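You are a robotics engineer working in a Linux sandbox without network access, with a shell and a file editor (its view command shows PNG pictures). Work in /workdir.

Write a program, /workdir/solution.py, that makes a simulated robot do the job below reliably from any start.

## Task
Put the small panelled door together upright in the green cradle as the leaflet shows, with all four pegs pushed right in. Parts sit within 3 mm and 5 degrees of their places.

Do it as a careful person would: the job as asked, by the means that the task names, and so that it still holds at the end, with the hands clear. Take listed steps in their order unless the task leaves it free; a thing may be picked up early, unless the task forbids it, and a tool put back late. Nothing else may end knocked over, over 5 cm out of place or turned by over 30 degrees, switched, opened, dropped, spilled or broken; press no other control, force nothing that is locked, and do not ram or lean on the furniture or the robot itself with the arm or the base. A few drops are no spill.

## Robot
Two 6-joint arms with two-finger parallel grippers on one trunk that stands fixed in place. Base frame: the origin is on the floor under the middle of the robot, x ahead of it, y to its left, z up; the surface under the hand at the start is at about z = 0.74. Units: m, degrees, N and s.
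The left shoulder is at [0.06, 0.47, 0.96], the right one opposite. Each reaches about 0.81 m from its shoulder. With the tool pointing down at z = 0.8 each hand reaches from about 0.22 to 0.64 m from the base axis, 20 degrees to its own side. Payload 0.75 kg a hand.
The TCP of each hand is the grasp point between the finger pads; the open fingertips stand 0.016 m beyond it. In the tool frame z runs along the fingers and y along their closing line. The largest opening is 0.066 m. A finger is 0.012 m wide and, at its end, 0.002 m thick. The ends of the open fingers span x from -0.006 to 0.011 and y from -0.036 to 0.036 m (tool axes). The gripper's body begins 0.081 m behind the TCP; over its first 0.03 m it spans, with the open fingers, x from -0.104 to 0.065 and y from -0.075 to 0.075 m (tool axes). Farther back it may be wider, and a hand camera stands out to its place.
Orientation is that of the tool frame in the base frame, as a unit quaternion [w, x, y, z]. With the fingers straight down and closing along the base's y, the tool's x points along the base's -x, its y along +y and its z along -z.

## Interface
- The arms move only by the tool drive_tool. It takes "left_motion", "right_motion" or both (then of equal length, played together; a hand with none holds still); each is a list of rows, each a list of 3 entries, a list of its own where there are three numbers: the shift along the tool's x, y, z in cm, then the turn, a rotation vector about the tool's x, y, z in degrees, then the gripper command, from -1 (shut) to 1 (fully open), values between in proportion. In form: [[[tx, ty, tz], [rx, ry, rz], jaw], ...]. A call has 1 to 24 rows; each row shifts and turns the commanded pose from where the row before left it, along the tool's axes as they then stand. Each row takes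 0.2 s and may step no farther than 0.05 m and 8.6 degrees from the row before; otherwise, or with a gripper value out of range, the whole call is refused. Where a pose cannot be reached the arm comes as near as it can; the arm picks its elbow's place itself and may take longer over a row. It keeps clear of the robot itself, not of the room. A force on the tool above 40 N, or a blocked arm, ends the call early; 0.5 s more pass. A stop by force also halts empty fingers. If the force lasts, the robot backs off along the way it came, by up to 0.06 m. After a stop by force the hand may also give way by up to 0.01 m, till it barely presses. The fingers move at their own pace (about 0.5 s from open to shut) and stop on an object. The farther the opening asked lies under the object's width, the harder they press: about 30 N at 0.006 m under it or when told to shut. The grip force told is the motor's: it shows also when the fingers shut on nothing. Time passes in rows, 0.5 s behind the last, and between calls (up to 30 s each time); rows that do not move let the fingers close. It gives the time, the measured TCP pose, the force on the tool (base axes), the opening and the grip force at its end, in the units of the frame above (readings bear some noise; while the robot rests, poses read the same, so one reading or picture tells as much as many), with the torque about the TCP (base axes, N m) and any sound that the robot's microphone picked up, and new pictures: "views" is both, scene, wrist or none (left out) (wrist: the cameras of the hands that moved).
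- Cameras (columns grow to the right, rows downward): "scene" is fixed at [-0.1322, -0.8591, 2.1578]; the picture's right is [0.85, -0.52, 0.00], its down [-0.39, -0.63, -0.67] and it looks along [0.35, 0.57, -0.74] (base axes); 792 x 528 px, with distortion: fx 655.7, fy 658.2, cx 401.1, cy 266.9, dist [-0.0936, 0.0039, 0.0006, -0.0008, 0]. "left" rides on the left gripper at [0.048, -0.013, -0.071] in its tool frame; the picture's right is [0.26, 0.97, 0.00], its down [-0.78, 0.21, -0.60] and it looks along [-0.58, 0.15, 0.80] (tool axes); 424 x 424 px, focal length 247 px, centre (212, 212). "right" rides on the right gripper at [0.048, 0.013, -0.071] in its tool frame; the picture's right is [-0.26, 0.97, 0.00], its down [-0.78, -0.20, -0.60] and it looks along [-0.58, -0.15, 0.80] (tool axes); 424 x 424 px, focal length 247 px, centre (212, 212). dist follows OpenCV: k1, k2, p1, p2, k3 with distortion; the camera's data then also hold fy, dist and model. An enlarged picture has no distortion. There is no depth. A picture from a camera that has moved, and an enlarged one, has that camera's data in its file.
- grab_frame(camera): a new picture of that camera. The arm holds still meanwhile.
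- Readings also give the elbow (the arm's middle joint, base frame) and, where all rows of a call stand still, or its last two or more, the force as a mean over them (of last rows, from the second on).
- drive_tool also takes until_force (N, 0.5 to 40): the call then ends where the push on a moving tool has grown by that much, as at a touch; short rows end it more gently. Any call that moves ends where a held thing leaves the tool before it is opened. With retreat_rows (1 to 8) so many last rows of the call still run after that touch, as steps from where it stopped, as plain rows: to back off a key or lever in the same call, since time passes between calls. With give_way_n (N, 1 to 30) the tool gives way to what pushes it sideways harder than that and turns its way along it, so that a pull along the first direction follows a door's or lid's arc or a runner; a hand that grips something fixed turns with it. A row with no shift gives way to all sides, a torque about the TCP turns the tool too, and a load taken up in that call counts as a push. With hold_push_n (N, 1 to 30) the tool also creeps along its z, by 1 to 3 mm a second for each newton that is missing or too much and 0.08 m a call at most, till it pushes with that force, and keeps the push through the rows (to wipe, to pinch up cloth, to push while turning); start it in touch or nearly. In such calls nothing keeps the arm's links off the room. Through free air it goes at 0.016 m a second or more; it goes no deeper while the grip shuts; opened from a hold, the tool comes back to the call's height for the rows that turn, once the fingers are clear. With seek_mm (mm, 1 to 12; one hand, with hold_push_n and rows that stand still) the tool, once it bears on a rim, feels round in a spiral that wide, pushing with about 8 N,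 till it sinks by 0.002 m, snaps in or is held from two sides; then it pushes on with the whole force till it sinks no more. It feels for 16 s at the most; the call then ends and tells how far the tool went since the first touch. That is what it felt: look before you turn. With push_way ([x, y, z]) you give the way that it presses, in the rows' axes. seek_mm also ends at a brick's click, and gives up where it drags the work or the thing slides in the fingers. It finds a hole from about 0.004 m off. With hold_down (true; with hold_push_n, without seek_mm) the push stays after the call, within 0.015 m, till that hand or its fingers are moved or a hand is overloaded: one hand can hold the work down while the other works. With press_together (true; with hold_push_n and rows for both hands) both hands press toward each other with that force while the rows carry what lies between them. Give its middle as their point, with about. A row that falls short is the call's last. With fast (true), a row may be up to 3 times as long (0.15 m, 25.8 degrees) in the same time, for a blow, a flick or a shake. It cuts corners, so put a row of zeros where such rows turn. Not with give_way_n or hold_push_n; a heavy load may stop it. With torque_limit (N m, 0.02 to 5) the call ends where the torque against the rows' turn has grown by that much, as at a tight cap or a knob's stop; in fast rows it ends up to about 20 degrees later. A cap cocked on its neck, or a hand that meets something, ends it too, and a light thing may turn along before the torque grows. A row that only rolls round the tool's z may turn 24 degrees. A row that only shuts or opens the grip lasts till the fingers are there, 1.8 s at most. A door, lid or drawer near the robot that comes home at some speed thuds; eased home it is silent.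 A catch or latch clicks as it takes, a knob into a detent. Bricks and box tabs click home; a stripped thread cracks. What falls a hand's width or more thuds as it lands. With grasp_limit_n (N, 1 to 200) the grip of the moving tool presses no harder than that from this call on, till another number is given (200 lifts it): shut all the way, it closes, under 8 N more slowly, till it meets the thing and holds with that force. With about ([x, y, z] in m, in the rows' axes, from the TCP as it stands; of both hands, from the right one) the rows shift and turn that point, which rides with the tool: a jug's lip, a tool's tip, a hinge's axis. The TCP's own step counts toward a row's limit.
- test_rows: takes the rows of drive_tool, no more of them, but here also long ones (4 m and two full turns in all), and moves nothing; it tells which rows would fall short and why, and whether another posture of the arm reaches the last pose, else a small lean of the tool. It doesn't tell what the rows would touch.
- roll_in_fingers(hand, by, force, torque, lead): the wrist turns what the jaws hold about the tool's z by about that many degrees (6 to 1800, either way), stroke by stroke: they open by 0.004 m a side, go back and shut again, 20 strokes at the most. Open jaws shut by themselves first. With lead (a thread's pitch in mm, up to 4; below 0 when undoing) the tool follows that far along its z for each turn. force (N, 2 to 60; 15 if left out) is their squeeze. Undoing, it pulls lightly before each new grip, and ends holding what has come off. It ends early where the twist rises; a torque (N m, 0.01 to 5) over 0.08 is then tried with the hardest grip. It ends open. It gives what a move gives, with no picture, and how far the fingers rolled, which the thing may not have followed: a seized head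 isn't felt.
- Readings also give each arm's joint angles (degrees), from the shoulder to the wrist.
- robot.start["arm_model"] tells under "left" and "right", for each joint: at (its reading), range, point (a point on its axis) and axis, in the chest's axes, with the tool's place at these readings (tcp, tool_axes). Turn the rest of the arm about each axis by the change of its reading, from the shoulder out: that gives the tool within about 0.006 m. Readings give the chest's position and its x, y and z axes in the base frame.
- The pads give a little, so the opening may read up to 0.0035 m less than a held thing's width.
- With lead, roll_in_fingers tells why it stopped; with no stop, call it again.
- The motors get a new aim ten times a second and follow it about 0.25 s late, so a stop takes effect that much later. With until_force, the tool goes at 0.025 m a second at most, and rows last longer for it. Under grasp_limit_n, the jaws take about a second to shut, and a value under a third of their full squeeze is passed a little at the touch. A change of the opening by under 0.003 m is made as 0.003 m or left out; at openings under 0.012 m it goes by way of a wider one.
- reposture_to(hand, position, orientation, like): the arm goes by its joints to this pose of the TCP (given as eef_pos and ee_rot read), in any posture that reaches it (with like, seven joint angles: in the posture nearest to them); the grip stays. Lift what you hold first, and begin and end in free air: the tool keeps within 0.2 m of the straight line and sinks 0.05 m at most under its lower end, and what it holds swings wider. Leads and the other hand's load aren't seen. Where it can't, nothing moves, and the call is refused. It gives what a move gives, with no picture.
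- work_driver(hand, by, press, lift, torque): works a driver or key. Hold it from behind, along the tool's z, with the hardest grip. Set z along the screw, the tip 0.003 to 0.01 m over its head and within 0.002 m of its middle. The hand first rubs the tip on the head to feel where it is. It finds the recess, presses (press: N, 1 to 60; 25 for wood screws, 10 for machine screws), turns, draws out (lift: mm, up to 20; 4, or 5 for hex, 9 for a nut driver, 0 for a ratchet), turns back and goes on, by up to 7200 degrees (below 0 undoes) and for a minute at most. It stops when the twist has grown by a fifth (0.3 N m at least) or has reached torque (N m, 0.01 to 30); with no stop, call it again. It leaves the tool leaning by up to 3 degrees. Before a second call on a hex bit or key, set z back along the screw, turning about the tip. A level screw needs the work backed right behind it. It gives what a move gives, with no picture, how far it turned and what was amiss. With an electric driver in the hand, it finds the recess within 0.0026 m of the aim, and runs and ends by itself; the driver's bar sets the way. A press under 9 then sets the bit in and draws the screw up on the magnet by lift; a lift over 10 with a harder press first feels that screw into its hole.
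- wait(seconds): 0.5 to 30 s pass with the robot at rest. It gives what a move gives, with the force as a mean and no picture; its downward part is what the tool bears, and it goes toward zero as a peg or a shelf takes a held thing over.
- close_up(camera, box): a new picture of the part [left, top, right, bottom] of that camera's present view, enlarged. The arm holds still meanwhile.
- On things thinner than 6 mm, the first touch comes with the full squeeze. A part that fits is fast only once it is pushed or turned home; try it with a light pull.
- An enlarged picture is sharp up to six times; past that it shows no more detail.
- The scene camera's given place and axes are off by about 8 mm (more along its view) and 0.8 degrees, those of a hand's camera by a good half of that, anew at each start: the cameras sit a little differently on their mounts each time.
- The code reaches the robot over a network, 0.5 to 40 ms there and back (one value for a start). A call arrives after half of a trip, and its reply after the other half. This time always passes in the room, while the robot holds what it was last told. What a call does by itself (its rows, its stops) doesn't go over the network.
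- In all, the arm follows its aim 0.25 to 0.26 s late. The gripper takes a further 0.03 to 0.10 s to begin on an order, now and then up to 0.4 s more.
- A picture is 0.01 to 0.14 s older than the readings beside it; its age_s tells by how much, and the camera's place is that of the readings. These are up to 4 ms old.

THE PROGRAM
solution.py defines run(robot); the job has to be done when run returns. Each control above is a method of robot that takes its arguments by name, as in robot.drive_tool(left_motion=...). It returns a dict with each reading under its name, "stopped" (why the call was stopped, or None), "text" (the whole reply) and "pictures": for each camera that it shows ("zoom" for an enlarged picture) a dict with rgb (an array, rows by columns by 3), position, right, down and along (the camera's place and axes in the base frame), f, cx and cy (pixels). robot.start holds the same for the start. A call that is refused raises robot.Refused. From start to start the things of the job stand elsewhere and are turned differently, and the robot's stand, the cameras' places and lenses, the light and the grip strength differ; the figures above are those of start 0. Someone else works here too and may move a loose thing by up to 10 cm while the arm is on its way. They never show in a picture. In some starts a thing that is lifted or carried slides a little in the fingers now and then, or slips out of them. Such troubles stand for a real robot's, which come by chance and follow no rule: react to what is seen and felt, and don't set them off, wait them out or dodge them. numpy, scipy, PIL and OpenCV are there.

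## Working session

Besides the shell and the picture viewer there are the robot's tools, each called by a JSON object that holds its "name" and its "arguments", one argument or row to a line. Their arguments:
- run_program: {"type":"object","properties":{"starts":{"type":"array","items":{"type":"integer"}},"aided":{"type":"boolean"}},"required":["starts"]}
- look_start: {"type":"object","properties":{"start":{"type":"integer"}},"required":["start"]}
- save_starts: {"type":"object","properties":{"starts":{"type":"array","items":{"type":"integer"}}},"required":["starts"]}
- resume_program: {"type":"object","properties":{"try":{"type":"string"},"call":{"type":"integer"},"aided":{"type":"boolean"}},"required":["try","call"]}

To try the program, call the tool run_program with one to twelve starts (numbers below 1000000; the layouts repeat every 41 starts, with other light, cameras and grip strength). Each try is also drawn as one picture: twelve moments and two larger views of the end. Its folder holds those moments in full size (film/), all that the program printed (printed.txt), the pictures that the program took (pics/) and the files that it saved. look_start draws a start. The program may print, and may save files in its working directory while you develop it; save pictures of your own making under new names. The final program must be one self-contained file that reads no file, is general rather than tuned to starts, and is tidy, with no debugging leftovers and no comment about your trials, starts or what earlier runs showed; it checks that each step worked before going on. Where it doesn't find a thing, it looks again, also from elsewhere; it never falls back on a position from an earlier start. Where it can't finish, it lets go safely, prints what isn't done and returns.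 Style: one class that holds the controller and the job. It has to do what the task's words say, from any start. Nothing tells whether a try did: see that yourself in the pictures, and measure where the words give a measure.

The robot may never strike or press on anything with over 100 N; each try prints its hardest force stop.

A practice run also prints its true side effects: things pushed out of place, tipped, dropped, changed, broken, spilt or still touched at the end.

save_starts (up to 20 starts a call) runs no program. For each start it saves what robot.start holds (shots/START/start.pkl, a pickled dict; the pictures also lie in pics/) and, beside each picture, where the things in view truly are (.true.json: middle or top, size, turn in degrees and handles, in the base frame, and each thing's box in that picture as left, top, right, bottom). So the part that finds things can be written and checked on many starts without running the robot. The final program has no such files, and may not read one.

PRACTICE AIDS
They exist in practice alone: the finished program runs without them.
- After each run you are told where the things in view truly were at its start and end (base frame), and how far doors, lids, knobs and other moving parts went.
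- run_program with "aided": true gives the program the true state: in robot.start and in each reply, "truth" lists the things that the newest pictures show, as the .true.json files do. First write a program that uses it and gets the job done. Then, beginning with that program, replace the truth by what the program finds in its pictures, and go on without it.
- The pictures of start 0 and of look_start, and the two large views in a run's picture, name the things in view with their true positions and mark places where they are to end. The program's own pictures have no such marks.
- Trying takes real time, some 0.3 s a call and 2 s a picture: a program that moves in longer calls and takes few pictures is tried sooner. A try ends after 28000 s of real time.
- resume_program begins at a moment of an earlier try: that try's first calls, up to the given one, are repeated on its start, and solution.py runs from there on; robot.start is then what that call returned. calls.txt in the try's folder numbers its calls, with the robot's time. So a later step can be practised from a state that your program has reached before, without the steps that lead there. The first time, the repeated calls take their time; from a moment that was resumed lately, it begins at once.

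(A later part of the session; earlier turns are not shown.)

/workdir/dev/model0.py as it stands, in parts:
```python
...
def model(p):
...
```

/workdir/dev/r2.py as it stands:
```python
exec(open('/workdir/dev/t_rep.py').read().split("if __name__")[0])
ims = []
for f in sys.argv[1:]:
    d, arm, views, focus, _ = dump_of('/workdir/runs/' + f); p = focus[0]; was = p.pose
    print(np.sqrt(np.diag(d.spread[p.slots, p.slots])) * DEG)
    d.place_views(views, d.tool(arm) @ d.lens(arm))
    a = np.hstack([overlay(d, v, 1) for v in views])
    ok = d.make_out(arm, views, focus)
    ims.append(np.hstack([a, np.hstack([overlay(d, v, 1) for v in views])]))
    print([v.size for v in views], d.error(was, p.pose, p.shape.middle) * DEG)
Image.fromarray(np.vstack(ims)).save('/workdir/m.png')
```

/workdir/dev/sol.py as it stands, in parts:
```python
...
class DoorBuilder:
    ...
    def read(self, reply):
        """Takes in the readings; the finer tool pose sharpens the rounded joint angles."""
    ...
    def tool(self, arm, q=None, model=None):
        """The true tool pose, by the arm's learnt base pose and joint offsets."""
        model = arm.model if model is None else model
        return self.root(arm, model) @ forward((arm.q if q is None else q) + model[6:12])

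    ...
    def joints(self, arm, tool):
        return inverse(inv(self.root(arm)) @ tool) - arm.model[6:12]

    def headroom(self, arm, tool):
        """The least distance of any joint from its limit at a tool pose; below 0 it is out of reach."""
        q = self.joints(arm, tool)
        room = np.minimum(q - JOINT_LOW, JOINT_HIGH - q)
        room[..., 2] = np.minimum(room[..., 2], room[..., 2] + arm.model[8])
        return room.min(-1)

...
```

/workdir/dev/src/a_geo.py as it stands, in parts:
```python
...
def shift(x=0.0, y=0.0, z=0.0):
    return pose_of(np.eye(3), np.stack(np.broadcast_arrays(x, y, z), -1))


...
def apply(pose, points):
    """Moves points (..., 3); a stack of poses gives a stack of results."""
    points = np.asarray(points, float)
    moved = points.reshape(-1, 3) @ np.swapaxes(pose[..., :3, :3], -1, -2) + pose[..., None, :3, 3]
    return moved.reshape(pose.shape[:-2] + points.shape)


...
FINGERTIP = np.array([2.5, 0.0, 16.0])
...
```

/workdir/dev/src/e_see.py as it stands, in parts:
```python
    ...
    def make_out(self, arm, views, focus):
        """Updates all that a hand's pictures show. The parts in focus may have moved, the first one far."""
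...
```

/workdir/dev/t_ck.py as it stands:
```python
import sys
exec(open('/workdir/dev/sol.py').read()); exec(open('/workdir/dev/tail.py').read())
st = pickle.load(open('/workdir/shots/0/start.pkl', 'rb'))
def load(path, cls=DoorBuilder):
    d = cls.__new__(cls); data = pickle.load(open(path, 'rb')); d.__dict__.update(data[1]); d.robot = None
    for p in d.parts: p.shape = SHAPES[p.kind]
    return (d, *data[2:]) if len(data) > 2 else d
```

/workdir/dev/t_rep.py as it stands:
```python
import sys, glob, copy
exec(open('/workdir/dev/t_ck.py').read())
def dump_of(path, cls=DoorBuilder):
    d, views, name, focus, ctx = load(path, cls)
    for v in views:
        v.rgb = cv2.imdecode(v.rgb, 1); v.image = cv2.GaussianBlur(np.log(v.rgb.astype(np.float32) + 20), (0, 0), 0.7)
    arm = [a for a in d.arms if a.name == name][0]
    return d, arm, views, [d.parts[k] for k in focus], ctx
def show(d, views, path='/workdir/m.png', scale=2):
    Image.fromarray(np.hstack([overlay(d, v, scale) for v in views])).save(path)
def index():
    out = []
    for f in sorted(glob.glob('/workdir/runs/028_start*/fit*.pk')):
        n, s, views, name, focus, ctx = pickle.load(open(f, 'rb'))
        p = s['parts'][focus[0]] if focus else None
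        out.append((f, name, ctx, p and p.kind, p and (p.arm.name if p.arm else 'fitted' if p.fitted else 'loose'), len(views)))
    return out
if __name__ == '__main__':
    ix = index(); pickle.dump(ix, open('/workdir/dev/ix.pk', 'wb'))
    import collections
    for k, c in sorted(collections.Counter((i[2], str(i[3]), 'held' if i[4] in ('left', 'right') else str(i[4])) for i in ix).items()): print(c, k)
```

```bash
cd /workdir/dev; for s in 16 18 19 15; do echo "== $s"; grep -v "stops so far" ../runs/028_start$s/log.txt | awk '/plan left light panel/{on=1} /STEP 9/{print; exit} on' | cut -c1-200 | grep -v -E "look (left|right) True q=0.[89].* weak \{\}$" | head -48; done
```

```text
== 16
[477 t=1044 r=926] plan left light panel  cost 8.5 lift 31 dt=2.3 [('right', 44.7, array([  1.,   0., 126.]), array([1., 0., 0.]))] None
[482 t=1054 r=933] look right True q=0.87 n=1 dt=0.2 cam [-0.17  0.13 -0.42 -0.01 -0.01 -0.02] weak {} 
        focus 0.88 [ 0.01 -0.01  0.    0.04  0.01  0.02] sd [0.16 0.11 0.07 0.07 0.1  0.19]
[497 t=1109 r=980] SETBACK left light panel 0 the fingers missed the panel | offset [  49.12 -254.39  -71.54   -0.05   -0.04    0.14]
[503 t=1118 r=986] look right True q=0.86 n=1 dt=0.9 cam [ 0.06  0.    0.08  0.05 -0.06 -0.01] weak {'top rail3': 0.29} 
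        focus 0.9 [3.01 0.93 0.08 0.85 1.06 0.1 ] sd [1.29 1.43 0.32 0.22 0.25 0.66]
[503 t=1118 r=990] plan left light panel  cost 8.7 lift 31 dt=2.7 [('right', 44.7, array([  1.,   0., 126.]), array([1., 0., 0.]))] None
[506 t=1126 r=994] look right True q=0.83 n=1 dt=0.2 cam [ 0.17  0.03 -0.2   0.    0.03  0.03] weak {} 
        focus 0.82 [-0.51 -0.55  0.11 -0.1   0.08 -0.27] sd [0.42 0.36 0.16 0.14 0.19 0.28]
[512 t=1142 r=1002] take right panel support 0.8171641791014286 opening 43.9 [ 0.46  0.   -0.    0.    0.27  0.  ]
[522 t=1169 r=1022] look left True q=0.88 n=1 dt=1.2 cam [-0.08  0.25 -0.16  0.07  0.01 -0.02] weak {'top rail3': 0.24} 
        focus 0.91 [-3.98  0.91 -1.87  0.85 -0.46 -2.14] sd [0.65 2.5  1.77 1.15 0.35 0.33]
[524 t=1169 r=1024] look right True q=0.79 n=1 dt=0.5 cam [-0.06 -0.16 -0.29 -0.07 -0.    0.07] weak {}
[528 t=1182 r=1033] SETBACK left light panel 1 the panel slid in the fingers | offset [-21.95  -2.04 158.67  -0.45   0.09  -0.3 ]
[528 t=1182 r=1034] plan left light panel  cost 7.5 lift 31 dt=1.7 [('right', 44.7, array([  5.,   0., 129.]), array([ 1.  ,  0.05, -0.02]))] None
[532 t=1188 r=1040] look left True q=0.94 n=1 dt=1.3 cam [-0.03 -0.   -0.27  0.04  0.   -0.01] weak {} 
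        focus 0.93 [ 0.56 -0.2  -2.25  0.06 -0.48  2.  ] sd [0.64 2.26 1.24 0.94 0.31 0.33]
[540 t=1200 r=1054] look left True q=0.92 n=1 dt=1.0 cam [ 0.1   0.07 -0.37  0.02 -0.03  0.03] weak {} 
        focus 0.91 [ 0.64  0.09  0.13  0.03 -0.04  0.14] sd [0.24 0.37 0.23 0.14 0.14 0.16]
[545 t=1207 r=1059]     hover [-0.71 -0.88 -0.06 -0.56  0.15  0.11] F [ 1.4  3.3 -0.4] w 43.9
[546 t=1209 r=1061]     press [-0.5  -1.18 -4.09 -0.31  0.13 -0.17] F [-3.9 -9.8 -2.5] w 43.9
[549 t=1214 r=1065]     hover [ 0.16 -0.99  0.7  -0.25 -0.07 -0.15] F [3.4 8.1 0.7] w 43.9
[550 t=1216 r=1067]     press [ 0.86 -0.1   0.25  0.02 -0.26 -0.1 ] F [ 0.3 -0.2 -0.2] w 43.9
[553 t=1218 r=1070] look left True q=0.93 n=1 dt=1.0 cam [-0.16  0.04 -0.11  0.04  0.04 -0.02] weak {} 
        focus 0.97 [-0.09  0.01 -0.12  0.    0.03  0.06] sd [0.2  0.25 0.18 0.1  0.1  0.14]
[557 t=1222 r=1074]     hover [ 0.07 -0.3   1.45 -0.05 -0.02 -0.05] F [1.9 4.2 0.2] w 43.9
[558 t=1225 r=1076]     press [ 0.41  0.74 -0.55  0.22 -0.19  0.02] F [2.8 6.  1.2] w 43.9
[559 t=1227 r=1077]     press [ 0.08 -0.47 -7.21 -0.18  0.05 -0.02] F [3.7 8.2 0.9] w 43.9
[562 t=1238 r=1087]     down [-0.14  0.8  -0.07 -0.1   0.08  0.22] F [-0.5 -0.7 -0.3] w 43.9
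[566 t=1243 r=1095] look left True q=0.88 n=1 dt=1.1 cam [-0.12 -0.33  0.22  0.04 -0.03  0.01] weak {} 
        focus 0.98 [ 0.06  0.11 -0.09  0.03 -0.01 -0.03] sd [0.29 0.35 0.19 0.11 0.11 0.15]
[574 t=1252 r=1108] look left True q=0.89 n=1 dt=0.9 cam [-0.06 -0.39  0.03  0.06 -0.04  0.03] weak {} 
        focus 1.0 [ 0.07  0.05 -0.04  0.02 -0.   -0.01] sd [0.19 0.23 0.14 0.08 0.09 0.14]
[576 t=1252 r=1111]     aimed [ 0.47  0.05  0.39  0.1  -0.01  0.09] F [-1.5 -3.2  0.3] w 43.9
[580 t=1257 r=1116] look left True q=0.90 n=1 dt=0.9 cam [ 0.03 -0.35 -0.1   0.04 -0.05  0.06] weak {} 
        focus 0.99 [ 0.08  0.03  0.02  0.01  0.   -0.  ] sd [0.15 0.19 0.11 0.07 0.07 0.14]
[582 t=1257 r=1119]     aimed [-0.17  0.22 -0.98  0.01  0.35  0.13] F [ 0.4  1.8 -0.7] w 43.9
[587 t=1264 r=1124] look left True q=0.95 n=1 dt=1.3 cam [ 0.17 -0.12  0.43  0.07 -0.03  0.02] weak {} 
        focus 1.0 [ 0.54  0.99 -0.   -0.01  0.16 -0.43] sd [0.68 0.65 0.11 0.25 0.29 0.58]
[587 t=1264 r=1125] STEP 9 True offset [ 0.74  0.37 -0.   -0.01  0.16 -0.49] panel true [  0.  29. 145.] yaw -90.0 tilt 90 est-true [ 1.12 -0.85 -0.55] rot [-0.01  0.16 -0.17]
== 18
[539 t=1202 r=1072] plan left light panel  cost 8.6 lift 31 dt=2.4 [('right', 44.7, array([  1.,   0., 126.]), array([1., 0., 0.]))] None
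[544 t=1212 r=1079] look right False q=0.74 n=3 dt=1.1 cam [-0.08  0.04 -0.23 -0.04  0.06 -0.05] weak {} 
        focus 0.82 [0. 0. 0. 0. 0. 0.] sd [0.16 0.15 0.07 0.08 0.09 0.14]
[544 t=1212 r=1079] SETBACK left light panel 0 the panel is not in its place | offset [  49.01 -253.01  -71.51   -0.1    -0.08    0.31]
[548 t=1217 r=1083] look right True q=0.85 n=2 dt=1.0 cam [-0.31 -0.21 -0.33  0.08  0.03 -0.01] weak {'peg14': 0.45} 
        focus 0.85 [ 2.22  1.04 -0.46 -0.24  0.48  0.55] sd [1.3  1.24 0.26 0.24 0.29 0.7 ]
[548 t=1217 r=1086] plan left light panel  cost 8.8 lift 31 dt=2.3 [('right', 44.7, array([  3.,   0., 126.]), array([1., 0., 0.]))] None
[551 t=1224 r=1090] look right True q=0.88 n=1 dt=0.2 cam [ 0.03  0.12  0.31 -0.01  0.02  0.03] weak {} 
        focus 0.87 [-2.   -1.99  0.47 -0.   -0.06 -1.1 ] sd [0.48 0.38 0.18 0.16 0.22 0.3 ]
[556 t=1236 r=1096] take right panel support 0.8726945569011579 opening 43.9 [-0.36  0.    0.28  0.    0.08 -0.  ]
[564 t=1257 r=1114] look left True q=0.95 n=1 dt=1.5 cam [-0.09  0.12 -0.27 -0.01  0.06 -0.  ] weak {} 
        focus 0.97 [-0.1   0.15 -0.3   0.21 -0.22  0.07] sd [0.74 2.01 0.83 0.76 0.34 0.37]
[571 t=1268 r=1127] look left True q=0.94 n=1 dt=0.7 cam [-0.01  0.09 -0.55 -0.    0.03 -0.09] weak {} 
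        focus 0.93 [ 0.37 -0.14  0.29 -0.02 -0.05  0.04] sd [0.24 0.39 0.2  0.15 0.13 0.16]
[576 t=1274 r=1132]     hover [-0.78 -0.93 -0.14 -0.34  0.02  0.02] F [-1.  -1.2 -1.2] w 43.9
[577 t=1276 r=1133]     press [-0.74  0.26 -1.38  0.19 -0.05  0.03] F [0.4 1.9 0.4] w 43.9
[578 t=1278 r=1134]     press [-0.96  0.65 -3.84  0.22 -0.04  0.03] F [1.8 2.5 2.1] w 43.9
[581 t=1283 r=1138]     hover [-0.77 -0.46  0.24 -0.35 -0.    0.07] F [-3.4 -6.9 -2. ] w 43.9
[582 t=1285 r=1140]     press [-0.22  0.07 -4.01 -0.04 -0.17  0.09] F [1.2 3.7 1.4] w 43.9
[584 t=1294 r=1149]     down [-0.4  -0.73 -1.37 -0.12  0.21 -0.09] F [-1.7 -4.  -1. ] w 43.9
[589 t=1304 r=1157] look left True q=0.92 n=1 dt=1.1 cam [ 0.06  0.01 -0.05  0.   -0.   -0.03] weak {} 
        focus 1.0 [ 0.35  0.15  0.03  0.03 -0.02 -0.05] sd [0.27 0.39 0.21 0.13 0.14 0.17]
[594 t=1308 r=1164] look left True q=0.89 n=1 dt=0.9 cam [ 0.06  0.14  0.12  0.    0.02 -0.06] weak {} 
        focus 1.0 [ 0.11 -0.01  0.05  0.   -0.01 -0.02] sd [0.17 0.21 0.12 0.09 0.11 0.17]
[596 t=1308 r=1167]     aimed [ 0.09  0.03 -0.4   0.07  0.03 -0.19] F [ 2.2  3.5 -0.8] w 43.9
[601 t=1315 r=1174] look left True q=0.93 n=1 dt=2.2 cam [-0.17 -0.16 -0.01 -0.05  0.05 -0.05] weak {} 
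        focus 1.0 [ 0.4   0.43  0.   -0.01  0.1  -0.3 ] sd [0.64 0.95 0.11 0.32 0.34 1.02]
[601 t=1315 r=1174] STEP 9 True offset [ 0.34  0.27  0.   -0.01  0.1  -0.22] panel true [  1.  28. 145.] yaw -90.0 tilt 90 est-true [ 0.52 -0.56 -0.55] rot [-0.01  0.1  -0.2 ]
== 19
[460 t=1022 r=875] plan left light panel  cost 8.6 lift 31 dt=2.2 [('right', 44.7, array([  1.,   0., 126.]), array([1., 0., 0.]))] None
[465 t=1032 r=881] look right True q=0.71 n=1 dt=0.2 cam [ 0.18  0.16  0.22 -0.01  0.02  0.  ] weak {'stile4': 0.13} 
        focus 0.69 [-0.    0.    0.01 -0.   -0.01  0.  ] sd [0.16 0.15 0.07 0.08 0.09 0.15]
[471 t=1045 r=887] take right panel support 0.6933858957481672 opening 43.8 [-0.48 -0.   -0.02 -0.   -0.11 -0.  ]
[479 t=1068 r=903] look left True q=0.90 n=1 dt=1.5 cam [-0.14 -0.09  0.05 -0.03  0.02  0.02] weak {'peg14': 0.51} 
        focus 0.95 [-0.32 -0.42  0.43 -0.09  0.17 -0.55] sd [0.75 2.35 1.87 1.07 0.42 0.41]
[486 t=1077 r=914] look left True q=0.95 n=1 dt=1.0 cam [-0.24 -0.06 -0.08  0.01  0.02 -0.03] weak {} 
        focus 0.95 [ 0.08 -0.04 -0.09  0.03 -0.03  0.1 ] sd [0.2  0.29 0.23 0.13 0.15 0.16]
[491 t=1085 r=920]     hover [ 0.69  0.07  7.88  0.42 -0.17  0.01] F [2.6 4.5 0.9] w 43.8
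[492 t=1088 r=921]     press [ 0.79  0.61 -1.49  0.41 -0.32  0.08] F [1.6 1.9 1.5] w 43.8
[493 t=1089 r=922]     press [ 0.47 -0.45 -4.93 -0.34  0.07  0.  ] F [ -4.2 -10.8  -1.7] w 43.8
[494 t=1091 r=923]     hover [0.27 0.39 1.32 0.03 0.02 0.05] F [ 4.6  9.5 -0.1] w 43.8
[495 t=1093 r=925]     press [ 0.12 -0.47 -4.81 -0.28  0.09  0.02] F [ 0.9  3.4 -0.7] w 43.8
[497 t=1102 r=935]     down [-0.43  0.29  0.11 -0.1   0.   -0.05] F [-2.  -1.1  0.3] w 43.8
[502 t=1112 r=947] look left True q=0.91 n=1 dt=0.8 cam [ 0.26  0.03  0.02 -0.05 -0.03 -0.03] weak {} 
        focus 1.0 [ 0.2   0.2  -0.13  0.03 -0.02 -0.03] sd [0.28 0.35 0.22 0.12 0.15 0.17]
[510 t=1120 r=958] look left True q=0.90 n=1 dt=0.9 cam [ 0.06 -0.01  0.06 -0.05  0.01 -0.01] weak {} 
        focus 1.0 [-0.01 -0.01  0.01 -0.    0.    0.  ] sd [0.17 0.21 0.13 0.09 0.12 0.16]
[512 t=1120 r=961]     aimed [-0.54  0.18 -0.38 -0.08  0.29  0.1 ] F [-0.1 -0.8 -1. ] w 43.8
[518 t=1128 r=970] look left True q=0.90 n=1 dt=0.8 cam [ 0.22 -0.1   0.09 -0.01  0.02 -0.01] weak {} 
        focus 1.0 [ 0.02  0.03 -0.02  0.01 -0.   -0.  ] sd [0.15 0.18 0.11 0.07 0.11 0.15]
[520 t=1128 r=973]     aimed [-0.14  0.15  0.13  0.05  0.16 -0.03] F [ 2.2  7.  -1.9] w 43.8
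[525 t=1135 r=980] SLIDE panel 10.0
[525 t=1135 r=981] look left True q=0.91 n=2 dt=2.2 cam [-0.19 -0.36  0.07 -0.07  0.07 -0.03] weak {} 
        focus 0.93 [ 0.22  1.39  9.01  0.06  0.41 -0.46] sd [0.51 0.69 0.52 0.4  0.37 0.45]
[525 t=1135 r=981] SETBACK left light panel 0 the panel did not settle in its place | offset [ 0.19  1.47  9.01  0.06  0.41 -0.49]
[529 t=1141 r=986] look left True q=0.93 n=1 dt=1.4 cam [-0.13 -0.12  0.13  0.01  0.05 -0.  ] weak {} 
        focus 0.97 [-0.15 -0.14 -0.04  0.12 -0.07  0.03] sd [0.4  0.53 0.46 0.33 0.31 0.42]
[529 t=1141 r=990] plan left light panel engaged cost 11.0 lift 5 dt=1.8 [('left', 6.5, array([  0.,   0., 125.]), array([ 0.  , -0.5 , -0.87]))] None
[534 t=1155 r=998] look left True q=0.90 n=1 dt=1.0 cam [-0.17  0.02  0.02 -0.04  0.02  0.  ] weak {} 
        focus 0.92 [ 0.72 -0.3  -1.1  -0.67 -0.14  0.53] sd [0.16 0.26 0.22 0.12 0.08 0.21]
[540 t=1169 r=1004] take left panel support 0.916089299454071 opening 5.8 [ 0.17 -0.   -0.27 -0.   -0.14 -0.  ]
[545 t=1177 r=1015] look right True q=0.89 n=1 dt=1.3 cam [-0.26 -0.13 -0.    0.01  0.01  0.04] weak {} 
        focus 0.96 [-0.33 -0.19 -0.3  -0.16  0.3  -0.11] sd [0.64 1.   0.64 0.48 0.32 0.59]
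[549 t=1182 r=1021]     hover [0.25 0.5  1.67 0.03 0.23 0.14] F [-1.1  1.2 -1.1] w 5.8
[550 t=1184 r=1024]     press [-0.02  0.    0.02 -0.15 -0.04 -0.1 ] F [-1.4  0.2 -1.8] w 5.8
[551 t=1189 r=1029]     sweep [ 1.43 -1.23 -0.86 -0.41 -0.21  0.2 ] F [ 5.2 -4.7  0.5] w 5.8
[552 t=1193 r=1034]     sweep [-0.4  -0.37 -0.67 -0.22 -0.    0.02] F [ 2.4 -2.2 -1.2] w 5.8
[553 t=1198 r=1039]     sweep [ 1.51 -2.3   3.45 -0.64 -0.41  0.08] F [ 4.5 -4.2  1.7] w 5.8
[556 t=1200 r=1043] look right True q=0.86 n=1 dt=1.1 cam [-0.14 -0.15 -0.35  0.03  0.06  0.04] weak {} 
        focus 0.76 [-0.07  0.2  -0.04  0.12  0.   -0.06] sd [0.24 0.57 0.33 0.26 0.1  0.35]
[561 t=1207 r=1053]     hover [-0.71  1.05  1.23  0.18  0.13  0.02] F [ 0.7 -0.1 -0.6] w 5.8
[562 t=1209 r=1056]     press [ 0.87 -0.13 -0.48  0.03 -0.1   0.24] F [ 3.5 -3.5  1.9] w 5.8
[563 t=1211 r=1058]     press [ 1.51 -0.94 -0.63 -0.16 -0.19  0.31] F [ 7.3 -3.4  4.9] w 5.8
[564 t=1215 r=1063]     sweep [ 1.84 -1.5  -0.6  -0.39 -0.59 -0.24] F [ 5.8 -2.4  4.6] w 5.8
[565 t=1220 r=1068]     sweep [ 1.99 -1.12 -0.54 -0.28 -0.43  0.37] F [ 6.2 -3.1  5.7] w 5.8
[566 t=1224 r=1073]     sweep [-0.68  0.43 -0.04 -0.01 -0.08  0.05] F [-8.8  5.5 -2.4] w 5.8
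[569 t=1226 r=1078] look right True q=0.87 n=1 dt=1.1 cam [-0.12 -0.06 -0.22  0.    0.02  0.03] weak {} 
== 15
[524 t=1118 r=999] plan left light panel  cost 7.9 lift 31 dt=3.3 [('right', 44.7, array([  3.,   0., 126.]), array([ 0.99,  0.  , -0.13]))] None
[529 t=1129 r=1004] look right True q=0.80 n=1 dt=0.3 cam [ 0.21 -0.2  -0.28 -0.03  0.    0.02] weak {} 
        focus 0.76 [-0.    0.   -0.   -0.01 -0.01 -0.  ] sd [0.14 0.11 0.07 0.06 0.08 0.13]
[534 t=1140 r=1010] take right panel support 0.7564338235259355 opening 43.9 [-0.62 -0.    0.29 -0.   -0.1   0.  ]
[542 t=1162 r=1026] look left True q=0.96 n=1 dt=1.4 cam [-0.26  0.18 -0.33 -0.02  0.01  0.01] weak {} 
        focus 0.97 [-0.61  0.07  0.33  0.01  0.22 -0.53] sd [0.69 2.17 1.15 0.89 0.32 0.35]
[549 t=1171 r=1035] look left True q=0.96 n=1 dt=0.7 cam [-0.12  0.15 -0.24 -0.05  0.02 -0.03] weak {'bottom rail2': 0.53} 
        focus 0.98 [ 0.24 -0.09  0.16 -0.   -0.01  0.12] sd [0.2  0.31 0.19 0.13 0.11 0.15]
[552 t=1174 r=1038]     hover [ 0.31  0.29  2.92  0.25 -0.04  0.01] F [2.9 7.3 1.8] w 43.9
[553 t=1176 r=1040]     press [ 0.37  0.11 -0.23  0.28 -0.02 -0.04] F [1.5 1.6 0.4] w 43.9
[556 t=1178 r=1043] look left True q=0.95 n=1 dt=0.8 cam [-0.2   0.17 -0.16 -0.02  0.06  0.  ] weak {} 
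        focus 0.97 [ 0.   -0.06  0.01 -0.01  0.02  0.04] sd [0.17 0.22 0.16 0.09 0.09 0.12]
[560 t=1183 r=1047]     hover [ 0.36 -0.36  1.23 -0.1  -0.07  0.13] F [ 1.7  5.2 -0.1] w 43.9
[561 t=1185 r=1048]     press [ 0.31  0.94 -1.9   0.08  0.    0.15] F [-0.8 -2.6  1. ] w 43.9
[564 t=1190 r=1052]     hover [ 0.21 -0.15  2.94 -0.1   0.05  0.03] F [ 1.2  4.9 -0.4] w 43.9
[565 t=1192 r=1053]     press [ 0.37  0.26  2.42  0.17 -0.02 -0.04] F [1.8 4.6 0.9] w 43.9
[567 t=1192 r=1055] look left True q=0.96 n=1 dt=0.8 cam [-0.14 -0.2  -0.12 -0.02  0.02  0.05] weak {} 
        focus 0.98 [ 0.07  0.03 -0.03  0.    0.01  0.03] sd [0.17 0.23 0.16 0.08 0.08 0.11]
[570 t=1195 r=1058]     hover [0.11 0.68 1.03 0.1  0.23 0.08] F [-1.5 -4.2 -2.1] w 43.9
[571 t=1197 r=1060]     press [ 0.32 -0.06 -1.31  0.09  0.14 -0.  ] F [ 4.  11.4 -1. ] w 43.9
[572 t=1199 r=1062]     press [ 0.56 -0.05 -3.22  0.25 -0.03 -0.11] F [2.3 7.2 2. ] w 43.9
[574 t=1208 r=1072]     down [ 0.29  1.66  0.49 -0.22  0.17 -0.01] F [3.2 7.5 0. ] w 43.9
[578 t=1214 r=1082] look left True q=0.93 n=1 dt=0.9 cam [-0.06  0.02  0.04 -0.02  0.02  0.03] weak {} 
        focus 0.98 [ 0.08  0.08  0.11  0.02 -0.03 -0.02] sd [0.27 0.34 0.19 0.1  0.1  0.13]
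[586 t=1223 r=1094] look left True q=0.93 n=1 dt=0.9 cam [ 0.18  0.1  -0.13 -0.02  0.02  0.02] weak {} 
        focus 0.98 [ 0.04 -0.04  0.12  0.   -0.01 -0.01] sd [0.17 0.22 0.13 0.08 0.08 0.13]
[588 t=1223 r=1097]     aimed [ 0.29  0.12 -0.43 -0.13  0.31  0.22] F [-0.9 -2.1 -0.4] w 43.9
[593 t=1231 r=1104] look left True q=0.93 n=1 dt=1.4 cam [-0.08  0.11  0.23  0.01 -0.01  0.  ] weak {} 
        focus 1.0 [ 0.36  0.11 -0.02  0.1   0.07 -0.33] sd [0.64 0.81 0.11 0.25 0.29 0.67]
[593 t=1231 r=1104] STEP 9 True offset [ 0.49  0.03 -0.02  0.1   0.07 -0.34] panel true [  1.  29. 145.] yaw -91.0 tilt 90 est-true [ 0.45 -0.22 -0.57] rot [ 0.1   0.07 -0.52]
```

```bash
cd /workdir/dev; sed -n '478,498p' ../runs/028_start16/calls.txt | cut -c1-100; grep -E "^  (!!|\.\.) 4(8|9)[0-9] " ../runs/028_start16/log.txt | cut -c1-330; grep -h -c -E '^  !!' ../runs/028_start*/log.txt; python3 r2.py 028_start18/fit0544.pk 028_start16/fit0482.pk 028_start19/fit0465.pk
```

```text
478 1047.9 s drive_tool
479 1051.1 s drive_tool
480 1054.1 s drive_tool
481 1054.1 s grab_frame
482 1054.2 s close_up
483 1055.8 s drive_tool
484 1060.4 s drive_tool
485 1065.8 s drive_tool
486 1067.7 s drive_tool
487 1073.1 s drive_tool
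488 1074.7 s drive_tool
489 1079.7 s drive_tool
490 1085.1 s drive_tool
491 1086.6 s drive_tool
492 1092.0 s drive_tool
493 1093.6 s drive_tool
494 1099.0 s drive_tool
495 1100.3 s drive_tool
496 1105.2 s drive_tool
497 1109.1 s drive_tool
498 1110.7 s drive_tool
4
0
0
0
1
0
0
0
0
0
[0.16 0.15 0.07 0.08 0.09 0.14]
[array([424, 424]), array([424, 424])] [ 0.01 -0.03 -0.01  0.04  0.01  0.  ]
[0.17 0.12 0.07 0.07 0.1  0.19]
[array([424, 424]), array([424, 424])] [ 0.01 -0.   -0.    0.02  0.    0.02]
[0.16 0.16 0.07 0.08 0.09 0.15]
[array([424, 424]), array([424, 424])] [-0.    0.    0.01 -0.   -0.01  0.  ]
```

View /workdir/m.png

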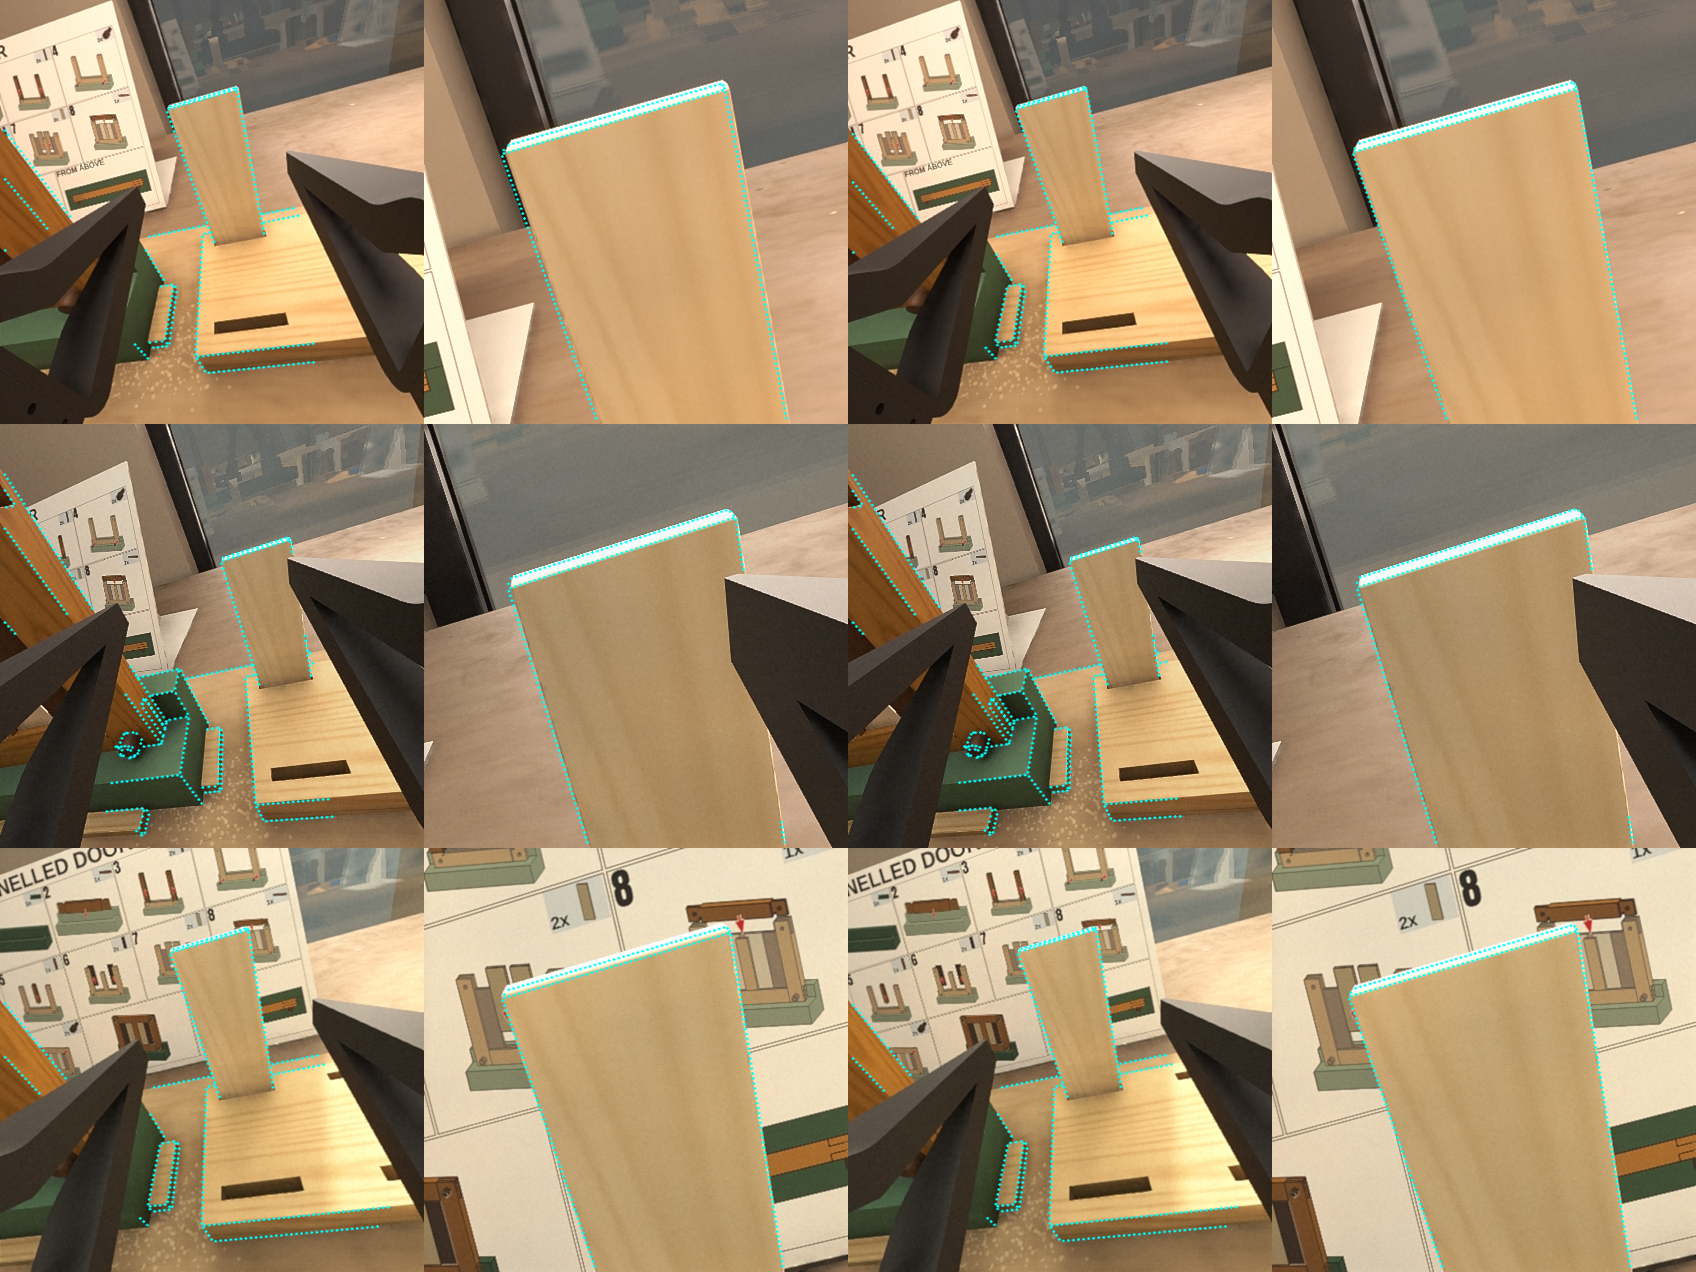

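```bash
cd /workdir/dev; cat > t_16.py <<'EOF'
exec(open('/workdir/dev/t_rep.py').read().split("if __name__")[0])
for f in ('028_start16/fit0482.pk', '028_start16/fit0506.pk', '028_start18/fit0544.pk', '028_start19/fit0465.pk'):
    d, arm, views, focus, _ = dump_of('/workdir/runs/' + f); p = focus[0]
    print(f, 'q', arm.q, 'aim', arm.aim, 'model', arm.model[6:12], d.make_out(arm, views, focus), p.support)
    for back in (0, 20, 45, 70):
        t = d.tool(arm) @ shift(z=70 - back); print(back, d.joints(arm, t), d.headroom(arm, t), apply(t, FINGERTIP))
EOF
python3 t_16.py; ls ../runs/028_start16/pics | head -3; grep -n -A3 "^\[482" ../runs/028_start16/log.txt | cut -c1-300; grep -n -B14 "^\[497" ../runs/028_start16/log.txt | cut -c1-300 | tail -16
```

```text
028_start16/fit0482.pk q [  52.06   35.5   118.16 -130.02   76.58  -16.98] aim [  49.57   37.16  118.73 -129.73   76.08  -17.91] model [-0.19  0.05 -0.11  0.85 -0.43  0.18] True 0.9695678636581281
0 [  44.6    39.57  106.33 -135.43   68.61  -20.4 ] 27.427078371331696 [  43.27 -197.05  160.53]
20 [  46.54   38.24  109.98 -134.16   70.98  -19.39] 28.755886954772727 [  23.33 -198.02  159.4 ]
45 [  49.17   36.77  114.24 -132.26   73.84  -18.18] 30.228936217657882 [  -1.6  -199.24  157.98]
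70 [  52.06   35.5   118.16 -130.02   76.58  -16.98] 31.499037834676308 [ -26.53 -200.45  156.56]
028_start16/fit0506.pk q [  48.84   37.77  119.29 -129.54   73.71  -18.11] aim [  48.71   36.65  118.81 -129.66   73.96  -18.09] model [-0.19  0.05 -0.11  0.85 -0.43  0.18] True 0.8358208955192694
0 [  41.29   42.42  107.28 -135.09   66.31  -21.59] 24.5761632256867 [  54.11 -229.11  118.6 ]
20 [  43.25   40.95  110.98 -133.78   68.53  -20.56] 26.053197852585512 [  34.12 -229.15  119.25]
45 [  45.91   39.27  115.3  -131.84   71.19  -19.31] 27.73214318981283 [   9.14 -229.19  120.06]
70 [  48.84   37.77  119.29 -129.54   73.71  -18.11] 29.233367365737514 [ -15.85 -229.24  120.87]
028_start18/fit0544.pk q [  48.41   38.77  118.2  -128.87   77.69  -17.28] aim [  48.4    37.49  117.61 -128.98   77.75  -17.51] model [-0.54 -0.15  0.1  -0.43 -2.44 -0.42] True 0.685935366405617
0 [  40.91   43.01  106.25 -134.41   70.01  -20.9 ] 23.99442339128221 [  51.02 -226.14  125.31]
20 [  42.85   41.64  109.93 -133.11   72.32  -19.83] 25.363141910772377 [  31.02 -226.17  125.26]
45 [  45.5    40.11  114.23 -131.16   75.07  -18.54] 26.894602794419264 [   6.02 -226.2   125.2 ]
70 [  48.41   38.77  118.2  -128.87   77.69  -17.28] 28.234558340638877 [ -18.98 -226.24  125.14]
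028_start19/fit0465.pk q [  50.9    37.92  119.78 -131.36   74.35  -18.4 ] aim [  50.99   36.95  119.29 -131.54   74.85  -18.35] model [-0.56  0.13 -0.33  3.29  1.15  0.6 ] True 0.7109067017051646
0 [  43.16   42.1   108.14 -137.21   66.88  -21.95] 24.897620163590723 [  51.36 -226.78  124.59]
20 [  45.17   40.76  111.73 -135.82   69.13  -20.9 ] 26.2443537667177 [  31.36 -226.85  124.68]
45 [  47.9    39.25  115.92 -133.77   71.81  -19.64] 27.75403569008472 [   6.36 -226.94  124.8 ]
70 [  50.9    37.92  119.78 -131.36   74.35  -18.4 ] 29.07804059853386 [ -18.64 -227.03  124.92]
000_left.json
000_left.png
000_right.json
220:[482 t=1054 r=933] look right True q=0.87 n=1 dt=0.2 cam [-0.17  0.13 -0.42 -0.01 -0.01 -0.02] weak {} 
221-        focus 0.88 [ 0.01 -0.01  0.    0.04  0.01  0.02] sd [0.16 0.11 0.07 0.07 0.1  0.19]
222-[497 t=1109 r=980] SETBACK left light panel 0 the fingers missed the panel | offset [  49.12 -254.39  -71.54   -0.05   -0.04    0.14]
223-[503 t=1118 r=986] look right True q=0.86 n=1 dt=0.9 cam [ 0.06  0.    0.08  0.05 -0.06 -0.01] weak {'top rail3': 0.29} 
208-[462 t=1025 r=899] look left True q=0.87 n=1 dt=1.0 cam [-0.26 -0.15  0.    0.08 -0.08  0.03] weak {} 
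209-        focus 0.99 [ 0.03 -0.    0.08  0.01 -0.02 -0.  ] sd [0.29 0.35 0.19 0.1  0.1  0.14]
210-[464 t=1025 r=903] look right True q=0.79 n=2 dt=1.7 cam [ 0.09 -0.21 -0.25  0.03  0.05 -0.06] weak {}
211-[469 t=1033 r=913] look left True q=0.92 n=1 dt=1.1 cam [-0.37 -0.   -0.15  0.09 -0.07  0.04] weak {} 
212-        focus 1.0 [ 0.02 -0.01 -0.    0.01 -0.   -0.  ] sd [0.19 0.27 0.14 0.09 0.07 0.14]
213-[471 t=1033 r=916] look right True q=0.87 n=1 dt=0.3 cam [ 0.11 -0.22 -0.25  0.02  0.04 -0.02] weak {}
214-[471 t=1033 r=916]     aimed [-0.32 -0.09  0.58  0.16 -0.18 -0.43] F [-1.1 -2.1 -0.7] w 43.9
215-[476 t=1040 r=922] look left True q=0.94 n=1 dt=1.8 cam [-0.36  0.03 -0.09  0.1  -0.08  0.05] weak {} 
216-        focus 1.0 [ 0.23  0.37  0.   -0.02  0.11  0.21] sd [0.66 0.87 0.11 0.3  0.27 1.07]
217-[476 t=1040 r=922] STEP 8 True offset [ 0.32  0.44  0.   -0.02  0.11  0.15] panel true [  0. -30. 145.] yaw -89.0 tilt 90 est-true [ 1.12 -0.4  -0.55] rot [-0.02  0.11  0.37]
218-[477 t=1044 r=924] CHECKPOINT 8
219-[477 t=1044 r=926] plan left light panel  cost 8.5 lift 31 dt=2.3 [('right', 44.7, array([  1.,   0., 126.]), array([1., 0., 0.]))] None
220-[482 t=1054 r=933] look right True q=0.87 n=1 dt=0.2 cam [-0.17  0.13 -0.42 -0.01 -0.01 -0.02] weak {} 
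221-        focus 0.88 [ 0.01 -0.01  0.    0.04  0.01  0.02] sd [0.16 0.11 0.07 0.07 0.1  0.19]
222:[497 t=1109 r=980] SETBACK left light panel 0 the fingers missed the panel | offset [  49.12 -254.39  -71.54   -0.05   -0.04    0.14]
```

```bash
cd /workdir/dev; cat > t_sup.py <<'EOF'
exec(open('/workdir/dev/t_rep.py').read().split("if __name__")[0])
for s in sys.argv[1:]:
    out = []
    for f in sorted(glob.glob(f'/workdir/runs/028_start{s}/fit*.pk')):
        n, st, *_ = pickle.load(open(f, 'rb')); p = st['parts'][3]
        if p.arm or p.fitted: break
        if p.support is not None and (not out or out[-1][1] != round(p.support, 2)): out.append((n, round(p.support, 2)))
    print(s, ' '.join(f'{n}:{v:.2f}' for n, v in out))
EOF
python3 t_sup.py 16 7 18 15 45; grep -h -A1 -E "FIND|FOUND" ../runs/028_start{16,7,18}/log.txt | grep -E "FIND|FOUND" | cut -c1-200
```

```text
16 9:0.59 16:0.76 20:0.88 23:1.00 29:0.62 39:0.76 64:0.94 69:0.99 78:0.68 83:0.73 89:0.84 123:0.92 153:0.97 167:0.00 178:0.01 182:0.07 191:0.04 208:0.11 227:0.13 324:0.21 330:0.17 340:0.23 354:0.17 368:0.28 506:0.29 524:0.24 640:0.44 677:0.99 680:0.97
7 9:0.98 13:0.68 15:0.88 19:0.93 22:1.00 28:0.97 34:0.83 38:0.95 64:0.96 70:0.88 83:0.87 88:0.96 99:0.82 139:0.95 219:0.90 244:1.00 262:0.96 271:0.93 275:0.96 281:0.93 304:0.82 309:0.91 315:1.00 323:0.91 387:0.75 409:0.94 530:0.95 564:0.94 581:0.97 610:0.28 618:0.47 623:0.39 644:0.97 647:0.98
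18 9:0.75 16:0.96 21:0.76 30:0.90 38:0.87 43:0.90 47:0.92 72:0.95 74:0.96 77:0.93 79:0.96 83:0.90 87:0.95 90:0.93 105:0.92 110:0.82 123:0.87 131:0.81 146:0.84 157:0.82 190:0.85 229:0.96 268:0.93 271:0.84 280:0.83 289:0.92 293:0.84 300:0.92 321:1.00 335:0.96 341:1.00 443:0.95 460:0.98 510:0.60 591:0.96 608:0.93
15 12:1.00 23:0.86 27:0.96 33:0.94 40:0.93 45:0.87 68:0.90 72:0.71 98:0.65 103:0.68 109:0.66 143:0.93 220:0.91 264:1.00 288:0.98 295:1.00 407:0.94 428:0.97 456:0.95 478:0.98 486:0.95 502:0.97 510:0.95 516:1.00 544:0.97 558:0.93 569:0.97
45 9:0.68 15:0.83 22:0.95 28:0.87 35:0.73 38:0.89 63:0.88 69:0.44 77:0.42 82:0.44 119:0.81 158:0.83 162:0.80 168:0.72 183:0.95 186:0.93 194:0.91 269:0.88 277:0.92 357:0.82 362:0.90 375:0.79 388:0.76 412:0.40 435:0.90 480:0.83 497:0.93 502:0.95
[614 t=1311 r=1166] FIND top rail top rail true [-104. -102.   18.] yaw -65.0 tilt 90 est-true [-61.25 103.97  -0.04] rot [-0.04  0.02  0.06]
[677 t=1547 r=1524] FOUND top rail true [-104. -102.   18.] yaw -65.0 tilt 90 est-true [-0.36 -0.7   0.23] rot [ 0.1   0.14 25.27] [-104.41 -102.68    0.23]
[590 t=1252 r=1107] FIND top rail top rail true [-123.  -89.   18.] yaw -90.0 tilt 90 est-true [-42.22  88.83   0.02] rot [ 0.01  0.02 -0.  ]
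[644 t=1418 r=1347] FOUND top rail true [-123.  -89.   18.] yaw -90.0 tilt 90 est-true [-0.08 -0.05  0.18] rot [0.01 0.06 0.28] [-123.1   -89.05    0.18]
[67 t=170 r=143] FIND bottom rail bottom rail true [-100.    0.   22.] yaw -91.0 tilt 90 est-true [ 0.35 -2.08 27.  ] rot [-0.36 -0.27 -0.67]
[87 t=238 r=229] FOUND bottom rail true [-100.    0.   22.] yaw -91.0 tilt 90 est-true [-0.42  0.08  0.33] rot [  0.02  -0.08 178.93] [-100.42    0.1     0.33]
```

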